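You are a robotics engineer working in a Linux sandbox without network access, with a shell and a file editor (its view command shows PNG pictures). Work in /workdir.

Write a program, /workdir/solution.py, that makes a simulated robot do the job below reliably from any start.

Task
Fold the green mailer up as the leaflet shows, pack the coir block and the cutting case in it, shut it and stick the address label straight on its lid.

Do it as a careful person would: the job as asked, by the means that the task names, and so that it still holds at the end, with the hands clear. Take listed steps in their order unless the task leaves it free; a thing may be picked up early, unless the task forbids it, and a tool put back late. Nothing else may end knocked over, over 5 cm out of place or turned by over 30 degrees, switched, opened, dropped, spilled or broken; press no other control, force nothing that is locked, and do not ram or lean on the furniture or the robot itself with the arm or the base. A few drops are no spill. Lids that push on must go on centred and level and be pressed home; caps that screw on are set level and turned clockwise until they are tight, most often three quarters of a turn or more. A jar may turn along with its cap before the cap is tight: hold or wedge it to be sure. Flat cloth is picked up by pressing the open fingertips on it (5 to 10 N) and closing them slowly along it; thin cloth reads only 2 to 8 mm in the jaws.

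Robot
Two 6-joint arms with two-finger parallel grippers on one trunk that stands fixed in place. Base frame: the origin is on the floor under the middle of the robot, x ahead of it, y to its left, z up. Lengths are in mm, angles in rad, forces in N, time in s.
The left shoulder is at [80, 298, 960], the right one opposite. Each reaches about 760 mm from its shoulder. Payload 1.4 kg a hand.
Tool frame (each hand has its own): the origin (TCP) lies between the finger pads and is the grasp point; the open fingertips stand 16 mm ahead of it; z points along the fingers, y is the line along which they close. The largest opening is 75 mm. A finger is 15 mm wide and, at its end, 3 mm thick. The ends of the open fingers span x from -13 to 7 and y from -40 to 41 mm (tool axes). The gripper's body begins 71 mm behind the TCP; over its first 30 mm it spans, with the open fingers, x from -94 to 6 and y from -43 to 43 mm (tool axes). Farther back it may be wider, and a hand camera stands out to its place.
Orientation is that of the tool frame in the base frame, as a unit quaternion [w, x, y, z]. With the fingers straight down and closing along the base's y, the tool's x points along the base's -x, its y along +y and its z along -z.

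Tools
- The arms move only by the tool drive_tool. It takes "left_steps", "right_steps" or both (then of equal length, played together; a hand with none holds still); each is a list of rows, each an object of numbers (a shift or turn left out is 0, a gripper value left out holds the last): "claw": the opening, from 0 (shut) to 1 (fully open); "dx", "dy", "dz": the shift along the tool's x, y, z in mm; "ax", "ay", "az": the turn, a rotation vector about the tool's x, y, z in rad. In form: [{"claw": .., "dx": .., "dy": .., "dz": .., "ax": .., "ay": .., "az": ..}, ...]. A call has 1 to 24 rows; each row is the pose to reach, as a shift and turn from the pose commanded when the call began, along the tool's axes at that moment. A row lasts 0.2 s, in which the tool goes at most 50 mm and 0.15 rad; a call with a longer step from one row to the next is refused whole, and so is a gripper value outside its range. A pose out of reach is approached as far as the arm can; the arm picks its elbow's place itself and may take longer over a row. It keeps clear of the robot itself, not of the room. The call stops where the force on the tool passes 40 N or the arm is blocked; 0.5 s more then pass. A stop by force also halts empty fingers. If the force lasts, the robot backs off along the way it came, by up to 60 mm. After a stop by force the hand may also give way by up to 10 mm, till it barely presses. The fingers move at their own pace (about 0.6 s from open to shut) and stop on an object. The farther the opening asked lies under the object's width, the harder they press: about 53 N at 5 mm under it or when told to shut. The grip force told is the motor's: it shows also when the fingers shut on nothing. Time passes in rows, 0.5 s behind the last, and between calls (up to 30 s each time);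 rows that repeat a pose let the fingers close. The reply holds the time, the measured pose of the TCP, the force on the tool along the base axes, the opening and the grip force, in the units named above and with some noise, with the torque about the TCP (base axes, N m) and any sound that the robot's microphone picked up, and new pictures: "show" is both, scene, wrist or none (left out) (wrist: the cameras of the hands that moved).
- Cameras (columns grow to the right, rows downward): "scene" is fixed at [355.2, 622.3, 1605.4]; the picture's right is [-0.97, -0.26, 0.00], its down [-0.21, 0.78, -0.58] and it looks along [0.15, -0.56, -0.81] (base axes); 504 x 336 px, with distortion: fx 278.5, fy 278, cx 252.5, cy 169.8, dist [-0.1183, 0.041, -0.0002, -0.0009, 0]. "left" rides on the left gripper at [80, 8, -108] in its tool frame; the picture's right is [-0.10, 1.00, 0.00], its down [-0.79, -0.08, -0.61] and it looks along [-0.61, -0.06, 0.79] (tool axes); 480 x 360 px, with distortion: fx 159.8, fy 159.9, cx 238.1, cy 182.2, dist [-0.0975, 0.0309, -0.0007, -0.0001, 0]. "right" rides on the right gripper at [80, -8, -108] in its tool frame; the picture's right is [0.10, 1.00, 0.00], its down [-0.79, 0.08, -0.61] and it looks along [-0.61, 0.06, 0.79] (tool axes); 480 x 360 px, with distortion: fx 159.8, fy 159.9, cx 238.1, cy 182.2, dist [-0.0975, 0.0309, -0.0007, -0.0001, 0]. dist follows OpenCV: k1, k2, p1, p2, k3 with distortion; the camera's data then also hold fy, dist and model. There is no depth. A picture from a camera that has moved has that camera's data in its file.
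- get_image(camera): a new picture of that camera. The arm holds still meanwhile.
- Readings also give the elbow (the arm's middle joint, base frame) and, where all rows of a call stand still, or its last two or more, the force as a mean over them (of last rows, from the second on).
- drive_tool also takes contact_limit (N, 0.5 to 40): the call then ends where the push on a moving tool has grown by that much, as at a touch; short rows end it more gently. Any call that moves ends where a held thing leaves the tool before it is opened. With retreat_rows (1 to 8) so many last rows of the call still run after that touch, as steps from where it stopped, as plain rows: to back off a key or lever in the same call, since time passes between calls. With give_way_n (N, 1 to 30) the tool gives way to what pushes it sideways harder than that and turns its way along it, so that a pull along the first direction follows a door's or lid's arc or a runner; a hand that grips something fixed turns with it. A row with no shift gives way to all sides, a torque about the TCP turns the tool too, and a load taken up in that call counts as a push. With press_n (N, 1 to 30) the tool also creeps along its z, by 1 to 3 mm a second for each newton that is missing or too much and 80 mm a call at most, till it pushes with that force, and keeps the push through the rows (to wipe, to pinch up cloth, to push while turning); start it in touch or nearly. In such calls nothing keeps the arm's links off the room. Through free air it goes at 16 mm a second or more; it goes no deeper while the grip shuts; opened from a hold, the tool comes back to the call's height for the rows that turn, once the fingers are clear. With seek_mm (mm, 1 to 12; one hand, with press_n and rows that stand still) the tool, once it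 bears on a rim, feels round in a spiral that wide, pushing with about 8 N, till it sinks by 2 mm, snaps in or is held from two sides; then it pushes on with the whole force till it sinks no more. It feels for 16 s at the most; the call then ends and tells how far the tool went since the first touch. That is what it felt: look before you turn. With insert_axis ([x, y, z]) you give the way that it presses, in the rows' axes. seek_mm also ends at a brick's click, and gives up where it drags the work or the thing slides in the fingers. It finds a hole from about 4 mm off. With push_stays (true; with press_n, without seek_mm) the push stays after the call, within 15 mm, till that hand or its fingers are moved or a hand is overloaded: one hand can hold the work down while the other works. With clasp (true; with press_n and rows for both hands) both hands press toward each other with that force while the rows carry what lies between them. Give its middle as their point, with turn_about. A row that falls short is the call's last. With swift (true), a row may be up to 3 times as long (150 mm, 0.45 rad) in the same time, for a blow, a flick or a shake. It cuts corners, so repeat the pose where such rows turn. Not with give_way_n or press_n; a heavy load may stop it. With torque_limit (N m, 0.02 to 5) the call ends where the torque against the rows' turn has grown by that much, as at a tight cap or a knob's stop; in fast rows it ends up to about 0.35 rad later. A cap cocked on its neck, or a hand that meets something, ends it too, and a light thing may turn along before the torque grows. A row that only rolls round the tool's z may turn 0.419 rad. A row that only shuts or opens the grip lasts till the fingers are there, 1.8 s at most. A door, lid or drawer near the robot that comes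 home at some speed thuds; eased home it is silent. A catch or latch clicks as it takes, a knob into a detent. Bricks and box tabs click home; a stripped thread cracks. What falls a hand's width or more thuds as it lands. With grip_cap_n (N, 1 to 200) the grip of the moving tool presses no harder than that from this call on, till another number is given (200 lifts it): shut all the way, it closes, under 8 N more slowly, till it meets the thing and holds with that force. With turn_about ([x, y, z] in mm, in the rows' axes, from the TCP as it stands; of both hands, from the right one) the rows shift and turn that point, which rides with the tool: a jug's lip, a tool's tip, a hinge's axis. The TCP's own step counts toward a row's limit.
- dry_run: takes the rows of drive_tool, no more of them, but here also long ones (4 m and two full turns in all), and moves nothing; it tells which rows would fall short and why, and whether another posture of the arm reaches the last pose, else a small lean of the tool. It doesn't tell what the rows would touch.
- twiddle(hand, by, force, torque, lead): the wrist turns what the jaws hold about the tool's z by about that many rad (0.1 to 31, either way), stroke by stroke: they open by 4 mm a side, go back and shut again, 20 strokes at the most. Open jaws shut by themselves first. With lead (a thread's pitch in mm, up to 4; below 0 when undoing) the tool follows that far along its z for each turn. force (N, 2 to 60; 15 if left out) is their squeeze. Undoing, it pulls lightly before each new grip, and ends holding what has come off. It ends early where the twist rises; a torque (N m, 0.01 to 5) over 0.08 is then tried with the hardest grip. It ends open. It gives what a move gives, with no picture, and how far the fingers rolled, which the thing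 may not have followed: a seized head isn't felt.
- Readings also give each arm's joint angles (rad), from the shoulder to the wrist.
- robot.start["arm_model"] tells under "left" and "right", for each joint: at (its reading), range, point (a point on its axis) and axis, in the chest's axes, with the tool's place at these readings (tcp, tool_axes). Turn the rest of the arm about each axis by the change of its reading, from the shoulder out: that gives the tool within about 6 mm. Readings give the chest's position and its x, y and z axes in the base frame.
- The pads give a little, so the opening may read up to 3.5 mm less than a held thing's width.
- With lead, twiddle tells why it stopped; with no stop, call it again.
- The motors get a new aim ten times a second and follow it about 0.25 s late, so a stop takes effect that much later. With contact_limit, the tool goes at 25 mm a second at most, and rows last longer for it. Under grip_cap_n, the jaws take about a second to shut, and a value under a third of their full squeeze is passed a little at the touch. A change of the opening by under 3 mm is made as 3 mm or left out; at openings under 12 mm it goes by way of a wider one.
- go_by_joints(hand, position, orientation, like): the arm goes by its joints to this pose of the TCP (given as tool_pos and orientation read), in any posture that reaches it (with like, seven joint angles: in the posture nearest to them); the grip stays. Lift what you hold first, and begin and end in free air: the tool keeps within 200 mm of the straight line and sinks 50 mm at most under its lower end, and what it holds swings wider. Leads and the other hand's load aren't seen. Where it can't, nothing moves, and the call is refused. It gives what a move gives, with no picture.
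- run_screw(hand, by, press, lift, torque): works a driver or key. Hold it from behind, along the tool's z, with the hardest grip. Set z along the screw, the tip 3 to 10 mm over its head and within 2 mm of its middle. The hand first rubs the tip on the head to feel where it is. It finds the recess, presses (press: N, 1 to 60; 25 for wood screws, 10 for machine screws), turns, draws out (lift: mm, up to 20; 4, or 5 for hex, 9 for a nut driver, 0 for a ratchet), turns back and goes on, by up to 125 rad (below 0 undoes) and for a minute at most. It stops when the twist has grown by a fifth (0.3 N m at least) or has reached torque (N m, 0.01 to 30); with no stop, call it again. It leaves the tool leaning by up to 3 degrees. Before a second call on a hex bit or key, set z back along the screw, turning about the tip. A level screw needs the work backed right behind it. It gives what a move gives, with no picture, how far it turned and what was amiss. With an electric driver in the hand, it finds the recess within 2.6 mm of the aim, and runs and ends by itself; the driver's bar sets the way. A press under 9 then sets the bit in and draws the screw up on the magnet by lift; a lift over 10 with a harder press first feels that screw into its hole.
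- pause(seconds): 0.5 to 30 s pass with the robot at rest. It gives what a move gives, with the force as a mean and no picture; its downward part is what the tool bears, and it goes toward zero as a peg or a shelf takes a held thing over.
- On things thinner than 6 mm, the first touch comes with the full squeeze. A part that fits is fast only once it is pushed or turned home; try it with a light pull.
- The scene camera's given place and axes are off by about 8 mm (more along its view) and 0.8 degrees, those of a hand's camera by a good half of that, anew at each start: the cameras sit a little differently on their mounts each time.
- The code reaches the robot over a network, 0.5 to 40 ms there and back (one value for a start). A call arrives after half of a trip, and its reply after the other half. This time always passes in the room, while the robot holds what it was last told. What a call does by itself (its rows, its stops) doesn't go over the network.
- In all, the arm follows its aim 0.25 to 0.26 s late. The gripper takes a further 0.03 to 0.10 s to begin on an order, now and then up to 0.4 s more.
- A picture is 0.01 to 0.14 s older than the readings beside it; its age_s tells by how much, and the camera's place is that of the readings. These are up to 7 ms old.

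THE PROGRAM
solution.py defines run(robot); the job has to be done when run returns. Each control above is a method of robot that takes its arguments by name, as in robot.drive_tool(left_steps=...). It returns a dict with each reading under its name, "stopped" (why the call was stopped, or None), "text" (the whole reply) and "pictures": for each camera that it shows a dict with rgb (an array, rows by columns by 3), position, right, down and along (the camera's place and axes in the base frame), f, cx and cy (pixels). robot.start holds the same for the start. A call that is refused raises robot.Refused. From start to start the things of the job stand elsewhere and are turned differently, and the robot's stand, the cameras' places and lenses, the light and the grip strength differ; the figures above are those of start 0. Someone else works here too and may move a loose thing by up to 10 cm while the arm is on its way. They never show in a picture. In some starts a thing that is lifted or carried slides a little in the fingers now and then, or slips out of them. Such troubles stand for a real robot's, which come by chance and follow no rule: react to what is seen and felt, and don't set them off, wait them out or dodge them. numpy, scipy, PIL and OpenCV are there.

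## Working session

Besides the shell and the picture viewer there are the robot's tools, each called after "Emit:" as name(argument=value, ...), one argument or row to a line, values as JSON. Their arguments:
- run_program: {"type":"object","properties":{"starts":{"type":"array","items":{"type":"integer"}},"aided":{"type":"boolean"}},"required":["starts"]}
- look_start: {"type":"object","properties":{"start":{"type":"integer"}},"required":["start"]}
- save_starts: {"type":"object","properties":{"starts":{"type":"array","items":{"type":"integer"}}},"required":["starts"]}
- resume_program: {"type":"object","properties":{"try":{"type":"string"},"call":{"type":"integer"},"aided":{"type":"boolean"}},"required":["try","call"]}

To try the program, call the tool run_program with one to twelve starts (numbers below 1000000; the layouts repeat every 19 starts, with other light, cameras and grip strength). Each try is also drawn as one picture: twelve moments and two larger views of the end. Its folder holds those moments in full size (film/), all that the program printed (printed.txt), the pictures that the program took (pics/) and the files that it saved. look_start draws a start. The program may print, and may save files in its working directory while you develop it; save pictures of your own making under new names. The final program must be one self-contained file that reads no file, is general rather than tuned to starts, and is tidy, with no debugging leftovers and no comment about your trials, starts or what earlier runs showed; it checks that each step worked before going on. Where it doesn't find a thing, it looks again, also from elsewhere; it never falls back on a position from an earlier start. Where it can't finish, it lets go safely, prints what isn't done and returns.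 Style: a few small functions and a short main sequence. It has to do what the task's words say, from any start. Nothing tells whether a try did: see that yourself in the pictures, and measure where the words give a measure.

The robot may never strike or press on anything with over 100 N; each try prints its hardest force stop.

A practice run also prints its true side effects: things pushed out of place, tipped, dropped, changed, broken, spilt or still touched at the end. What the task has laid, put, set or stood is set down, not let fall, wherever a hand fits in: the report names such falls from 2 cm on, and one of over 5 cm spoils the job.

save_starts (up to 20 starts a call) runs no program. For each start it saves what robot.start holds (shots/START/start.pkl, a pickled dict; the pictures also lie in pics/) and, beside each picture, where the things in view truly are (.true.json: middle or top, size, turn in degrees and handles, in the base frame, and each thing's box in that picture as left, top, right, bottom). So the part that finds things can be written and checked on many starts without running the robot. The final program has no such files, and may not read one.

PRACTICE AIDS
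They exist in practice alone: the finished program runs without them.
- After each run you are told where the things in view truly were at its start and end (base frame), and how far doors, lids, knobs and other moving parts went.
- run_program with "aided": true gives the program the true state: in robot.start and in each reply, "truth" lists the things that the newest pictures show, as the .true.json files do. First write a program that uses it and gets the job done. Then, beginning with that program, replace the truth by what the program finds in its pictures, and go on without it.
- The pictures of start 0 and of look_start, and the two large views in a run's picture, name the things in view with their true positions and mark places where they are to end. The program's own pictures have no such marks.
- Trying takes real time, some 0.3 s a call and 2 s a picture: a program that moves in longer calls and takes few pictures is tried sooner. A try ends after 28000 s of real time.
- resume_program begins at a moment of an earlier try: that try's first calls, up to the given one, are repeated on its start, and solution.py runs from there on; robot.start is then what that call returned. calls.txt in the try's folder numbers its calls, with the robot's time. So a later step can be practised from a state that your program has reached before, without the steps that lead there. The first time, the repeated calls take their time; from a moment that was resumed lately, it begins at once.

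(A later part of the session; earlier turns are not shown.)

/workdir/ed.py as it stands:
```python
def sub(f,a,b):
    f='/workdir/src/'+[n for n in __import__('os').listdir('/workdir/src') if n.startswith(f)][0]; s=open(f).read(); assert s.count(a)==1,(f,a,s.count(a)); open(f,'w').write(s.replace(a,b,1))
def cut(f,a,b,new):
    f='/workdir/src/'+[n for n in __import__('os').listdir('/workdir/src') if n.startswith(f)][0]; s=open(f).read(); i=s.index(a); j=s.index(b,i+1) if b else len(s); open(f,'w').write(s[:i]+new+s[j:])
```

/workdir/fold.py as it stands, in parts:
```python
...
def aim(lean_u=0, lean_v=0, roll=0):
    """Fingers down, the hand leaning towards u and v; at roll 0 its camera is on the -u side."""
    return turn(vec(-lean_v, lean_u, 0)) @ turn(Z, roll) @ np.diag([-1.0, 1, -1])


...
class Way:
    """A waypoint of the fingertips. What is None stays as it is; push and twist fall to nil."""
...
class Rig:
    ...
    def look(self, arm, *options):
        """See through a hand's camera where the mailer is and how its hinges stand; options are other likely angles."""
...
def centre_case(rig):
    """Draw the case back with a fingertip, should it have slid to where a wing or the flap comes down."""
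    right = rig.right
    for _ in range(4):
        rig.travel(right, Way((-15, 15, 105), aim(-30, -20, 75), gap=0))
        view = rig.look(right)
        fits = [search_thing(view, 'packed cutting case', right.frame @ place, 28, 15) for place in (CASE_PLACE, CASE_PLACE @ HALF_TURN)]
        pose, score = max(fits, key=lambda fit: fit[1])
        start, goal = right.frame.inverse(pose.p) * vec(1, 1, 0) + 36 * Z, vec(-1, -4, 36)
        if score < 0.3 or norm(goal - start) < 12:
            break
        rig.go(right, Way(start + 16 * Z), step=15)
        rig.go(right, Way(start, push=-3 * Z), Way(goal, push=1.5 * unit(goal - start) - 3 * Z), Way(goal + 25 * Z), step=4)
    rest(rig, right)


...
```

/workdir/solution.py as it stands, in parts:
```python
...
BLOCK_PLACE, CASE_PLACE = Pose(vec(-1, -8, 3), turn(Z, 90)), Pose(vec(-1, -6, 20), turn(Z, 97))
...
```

```bash
cd /workdir && python -c "
import cv2,numpy as np
a=[cv2.resize(cv2.imread(f'runs/100_start33/c{i}_right.jpg'),None,fx=1.5,fy=1.5) for i in (410,418)]
cv2.imwrite('tmp/c.png',np.hstack(a))"; sed -n 120,200p src/3_vision.py
```

```text
def greenness(rgb):
    return (rgb[..., 1] - np.maximum(rgb[..., 0], rgb[..., 2])) / (rgb[..., 1] + 10)


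def first_panel(eye, points, shifts, turns):
    """The panel that the sight line through each point meets first, or -1."""
    origins = np.einsum('kij,ki->kj', turns, eye - shifts)[:, None]
    rays = (points - eye) @ turns
    depth = (1.5 - origins[..., 2]) / (rays[..., 2] + 1e-9)
    hit = (depth > 0) & (panel_at(origins + depth[..., None] * rays) == np.arange(len(turns))[:, None])
    return np.where(hit.any(0), np.where(hit, depth, np.inf).argmin(0), -1)


def silhouette(view, shifts, turns):
    """Points on the mailer's outline as the camera sees it, their panels, pixels and outward directions."""
    eye, turned = view.pose.p, turns[RIM_PANEL]
    middle = shifts[RIM_PANEL] + each(turned, RIM + 1.5 * Z)
    sight, face, out = middle - eye, turned[..., 2], each(turned, RIM_OUT)
    points = middle - 1.5 * face * np.sign((face * sight).sum(1))[:, None]
    across = unit(np.cross(np.cross(face, out), sight))
    across *= np.sign((across * out).sum(1))[:, None]
    pixels, tangent = view.project(points), view.project(points + np.cross(face, out))
    normal = unit((tangent - pixels)[:, ::-1] * vec(1, -1) + 1e-9)
    normal *= np.sign(((view.project(points + across) - pixels) * normal).sum(1))[:, None]
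    keep = view.shows(pixels) & (first_panel(eye, middle - 3 * across, shifts, turns) == RIM_PANEL)
    keep &= first_panel(eye, middle + 4 * across, shifts, turns) < 0
    return points[keep], RIM_PANEL[keep], pixels[keep], normal[keep]


def edge_offsets(view, pixels, normal, reach):
    """Pixels along each normal to the nearest step from green to something paler (nan if there is none)."""
    along = np.arange(-reach - 3, reach + 3.1, 0.5)
    profile = sample(view.rgb, pixels[:, None] + normal[:, None] * along[:, None])
    green, red = greenness(profile), profile[..., 0]
    step = (green[:, :-12] > 0.12) & (green[:, 12:] < 0.08) & (red[:, 12:] > 1.3 * red[:, :-12])
    rise = np.gradient(red, axis=1)
    score = np.where(step, rise[:, 6:-6] / (red[:, 12:] + 1), 0) * np.exp(-(along[6:-6] / (reach + 1)) ** 2)
    best = score.argmax(1) + 6
    before, peak, after = (rise[np.arange(len(best)), best + k] for k in (-1, 0, 1))
    fine = np.clip(0.5 * (before - after) / np.minimum(before - 2 * peak + after, -1e-3), -1, 1)
    return np.where(score.max(1) > 0.02, along[best] + fine / 2, np.nan)


@dataclass
class Sighting:
    pose: Pose
    angles: dict
    match: float                                             # share of the outline that was seen where expected
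    count: int

    def worth(self):
        return self.match ** 2 * self.count


def fit_mailer(view, pose, angles, loose, spread=(12, 12, 4, 1, 1, 4), reach=20):
    """Fit the mailer's pose and its hinges' angles to a picture; loose holds the doubt of each hinge."""
    doubt = np.r_[spread, [loose.get(name, 0.01) for name in PANELS]]
    change, now, bent = np.zeros(len(doubt)), pose, angles
    for reach in np.geomspace(reach, 2, 12):
        shifts, turns = folded(now, bent)
        points, panels, pixels, normal = silhouette(view, shifts, turns)
        if len(points) < 20:
            return Sighting(pose, angles, 0, 0)
        offsets = edge_offsets(view, pixels, normal, round(reach))
        pull = np.stack([((view.project(points + d) - pixels) * normal).sum(1) for d in np.eye(3)], 1)
        swings = np.cross(each(turns, HINGES[:, 1]), points[:, None] - shifts - each(turns, HINGES[:, 0]))
        slopes = np.c_[pull, np.radians(np.cross(points - now.p, pull)),
                       np.radians(each(swings, pull)) * CARRIES[panels]]
        seen = np.isfinite(offsets)
        slopes, offsets, move = slopes[seen], offsets[seen], np.zeros(len(doubt))
        for _ in range(4):
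            weight = 0.3 / ((reach / 3) ** 2 + (offsets - slopes @ move) ** 2)
            move = np.linalg.solve(slopes.T * weight @ slopes + np.diag(doubt ** -2.0),
                                   slopes.T * weight @ offsets - change / doubt ** 2)
        change += move
        now = Pose(pose.p + change[:3], turn(change[3:6]) @ pose.R)
        bent = {name: angles.get(name, 0) + extra for name, extra in zip(PANELS, change[6:])}
    count = int((abs(offsets - slopes @ move) < 1.3).sum())
    hidden = sample(view.rgb, (pixels + 3 * normal)[None])[0].max(1) < 70
```

View /workdir/tmp/c.png

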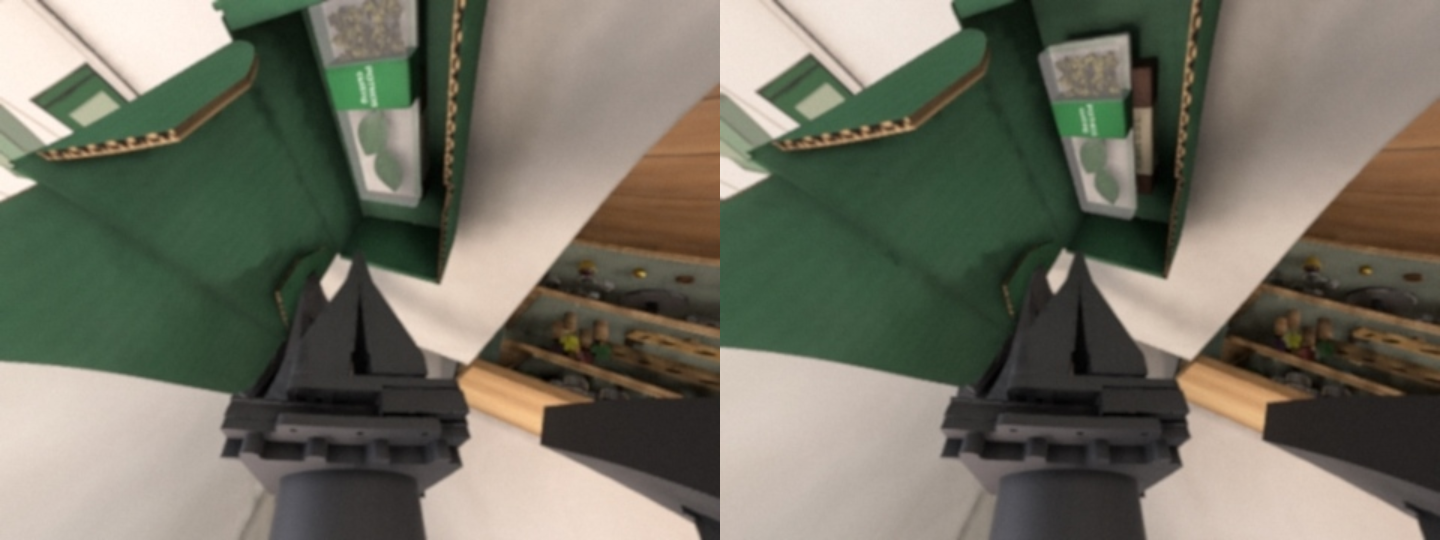

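```bash
cd /workdir && PYTHONPATH=. python - <<'EOF'
from ed import *
sub('8p', '''Way((-15, 15, 105), aim(-30, -20, 75), gap=0))
        view = rig.look(right)''', '''Way((-15, -15, 115), aim(-30, -20, 75), gap=0))
        view = rig.view(right)''')
EOF
./b 'show=("centre_case",), resume="098_start33/shut_lid", first="centre_case", stop="shut_lid"'
```

```text
(no output)
```

Emit:
resume_program(
  try="098_start33",
  call=408,
  aided=true,
)

```text
start 33: the program ran to its end; ended at 832 s after 7 calls; force stops 0; side effects: swap box lid is still touched; swap box left dust is still touched; picture: runs/101_start33/film.png
truly, at the start (base frame, mm): green mailer middle [436.0, -30.0, 736.0], turned -145.0 degrees; coir block middle [404.0, 190.0, 743.0], turned 94.0 degrees; green mailer inside top [439.0, -33.0, 738.0], turned -145.0 degrees; cutting case middle [535.0, 277.0, 743.0], turned 58.0 degrees; address label middle [434.0, -366.0, 810.0], turned -96.0 degrees; green mailer front wall middle [390.0, 36.0, 736.0], turned to 0.0 degrees (shut 90.0, open 0.0); green mailer right wall top middle [307.0, -121.0, 736.0], turned to -0.0 degrees (shut 90.0, open 0.0); green mailer right outer wall middle [334.0, -102.0, 736.0], turned to -0.0 degrees (shut 90.0, open 0.0); green mailer right inner wall middle [281.0, -140.0, 736.0], turned to -0.0 degrees (shut 90.0, open 0.0); green mailer right front ear middle [296.0, -31.0, 736.0], turned to -0.0 degrees (shut 90.0, open 0.0); green mailer right back ear middle [388.0, -161.0, 736.0], turned to 0.0 degrees (shut 90.0, open 0.0); green mailer left front ear middle [484.0, 101.0, 736.0], turned to -0.0 degrees (shut 90.0, open 0.0); green mailer right lid wing middle [442.0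, -222.0, 736.0], turned to 0.0 degrees (shut 90.0, open 0.0); green mailer back wall middle [483.0, -96.0, 736.0], turned to -0.0 degrees (shut 90.0, open 0.0); green mailer left outer wall middle [539.0, 42.0, 736.0], turned to -0.0 degrees (shut 90.0, open 0.0); green mailer lid middle [529.0, -161.0, 736.0], turned to -0.0 degrees (shut 90.0, open 0.0)
truly, at the end (base frame, mm): green mailer middle [432.0, 6.0, 737.0], turned -89.0 degrees; coir block middle [431.0, 3.0, 746.0], turned -89.0 degrees; green mailer inside top [436.0, 6.0, 738.0], turned -89.0 degrees; cutting case middle [442.0, 3.0, 763.0], turned 90.0 degrees; address label middle [434.0, -366.0, 810.0], turned -96.0 degrees; green mailer left lid wing middle [479.0, 71.0, 846.0], turned to 172.0 degrees (shut 90.0, open 0.0); green mailer lid middle [484.0, 8.0, 845.0], turned to -0.7 degrees (shut 90.0, open 0.0); green mailer left wall top middle [430.0, 99.0, 796.0], turned to 84.1 degrees (shut 90.0, open 0.0); green mailer left inner wall middle [430.0, 95.0, 768.0], turned to 95.2 degrees (shut 90.0, open 0.0); green mailer left outer wall middle [430.0, 102.0, 766.0], turned to 89.5 degrees (shut 90.0, open 0.0); green mailer tuck flap middle [485.0, 8.0, 921.0], turned to -1.1 degrees (shut 90.0, open 0.0); green mailer back wall middle [483.0, 8.0, 766.0], turned to 90.1 degrees (shut 90.0, open 0.0); green mailer front wall middle [380.0, 5.0, 766.0], turned to 89.5 degrees (shut 90.0, open 0.0); green mailer right lid wing middle [464.0, -76.0, 846.0], turned to 93.5 degrees (shut 90.0, open 0.0); green mailer right wall top middle [434.0, -86.0, 796.0], turned to 88.4 degrees (shut 90.0, open 0.0); green mailer right inner wall middle [434.0, -83.0, 767.0], turned to 90.9 degrees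 (shut 90.0, open 0.0)
truly, parts that move: green mailer front wall turns from 90 (shut) to 0 (open) degrees: 0 at the start, 0 to 89.5 on the way, 89.5 at the end; green mailer right wall top turns from 90 (shut) to 0 (open) degrees: -0 at the start, -0 to 88.4 on the way, 88.4 at the end; green mailer right outer wall turns from 90 (shut) to 0 (open) degrees: -0 at the start, -0 to 89.5 on the way, 89.5 at the end; green mailer right inner wall turns from 90 (shut) to 0 (open) degrees: -0 at the start, -0 to 90.9 on the way, 90.9 at the end; green mailer right front ear turns from 90 (shut) to 0 (open) degrees: -0 at the start, -0 to 89.4 on the way, 89.4 at the end; green mailer right back ear turns from 90 (shut) to 0 (open) degrees: 0 at the start, 0 to 0 on the way, 0 at the end; green mailer left front ear turns from 90 (shut) to 0 (open) degrees: -0 at the start, -0 to -0 on the way, -0 at the end; green mailer right lid wing turns from 90 (shut) to 0 (open) degrees: 0 at the start, 0 to 93.5 on the way, 93.5 at the end
```

```bash
cd /workdir && cut -c1-190 runs/101_start33/log.txt; ./b 'show=("centre_case","fold_wing","press_flap")'
```

```text
resume 098_start33/shut_lid
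===== centre_case call 408 5s
410 THING packed cutting case [433. -14.] 90 0.55 err [1.6 5.9] -0.9
410 THING packed cutting case [433. -10.] -90 0.1 err [2.  9.9] -1.3
411 centre_case r [ -4 -25  52] d [-1 -1 -1] |  coir[-1 -3 11] cutt[ -1 -26  28] Lwing:172 front:90 back:90 Ltop:84 Rwing:94 Linner:95 @[432   6] 1.1
412 centre_case r [-1 -4 61] d [-1  0 -2] |  coir[-1 -3 11] cutt[10 -4 28] Lwing:172 front:90 back:90 Ltop:84 Rwing:94 Linner:95 @[432   6] 1.1
414 THING packed cutting case [447.   9.] 91 0.48 err [4.6 6.5] 1.3
414 THING packed cutting case [433.  14.] -103 0.06 err [-9.4 10.9] -13.4
===== shut_lid call 415 39s
end 415 39s
```

```bash
cd /workdir && ./b 'show=("centre_case","fold_wing","press_flap")' && grep -n "^CFG" solution.py
```

```text
2058:CFG = dict(quiet=('travel','survey','rest','stroke','park','settle','pick','bring','set_down'), show=("centre_case","fold_wing","press_flap"))
```

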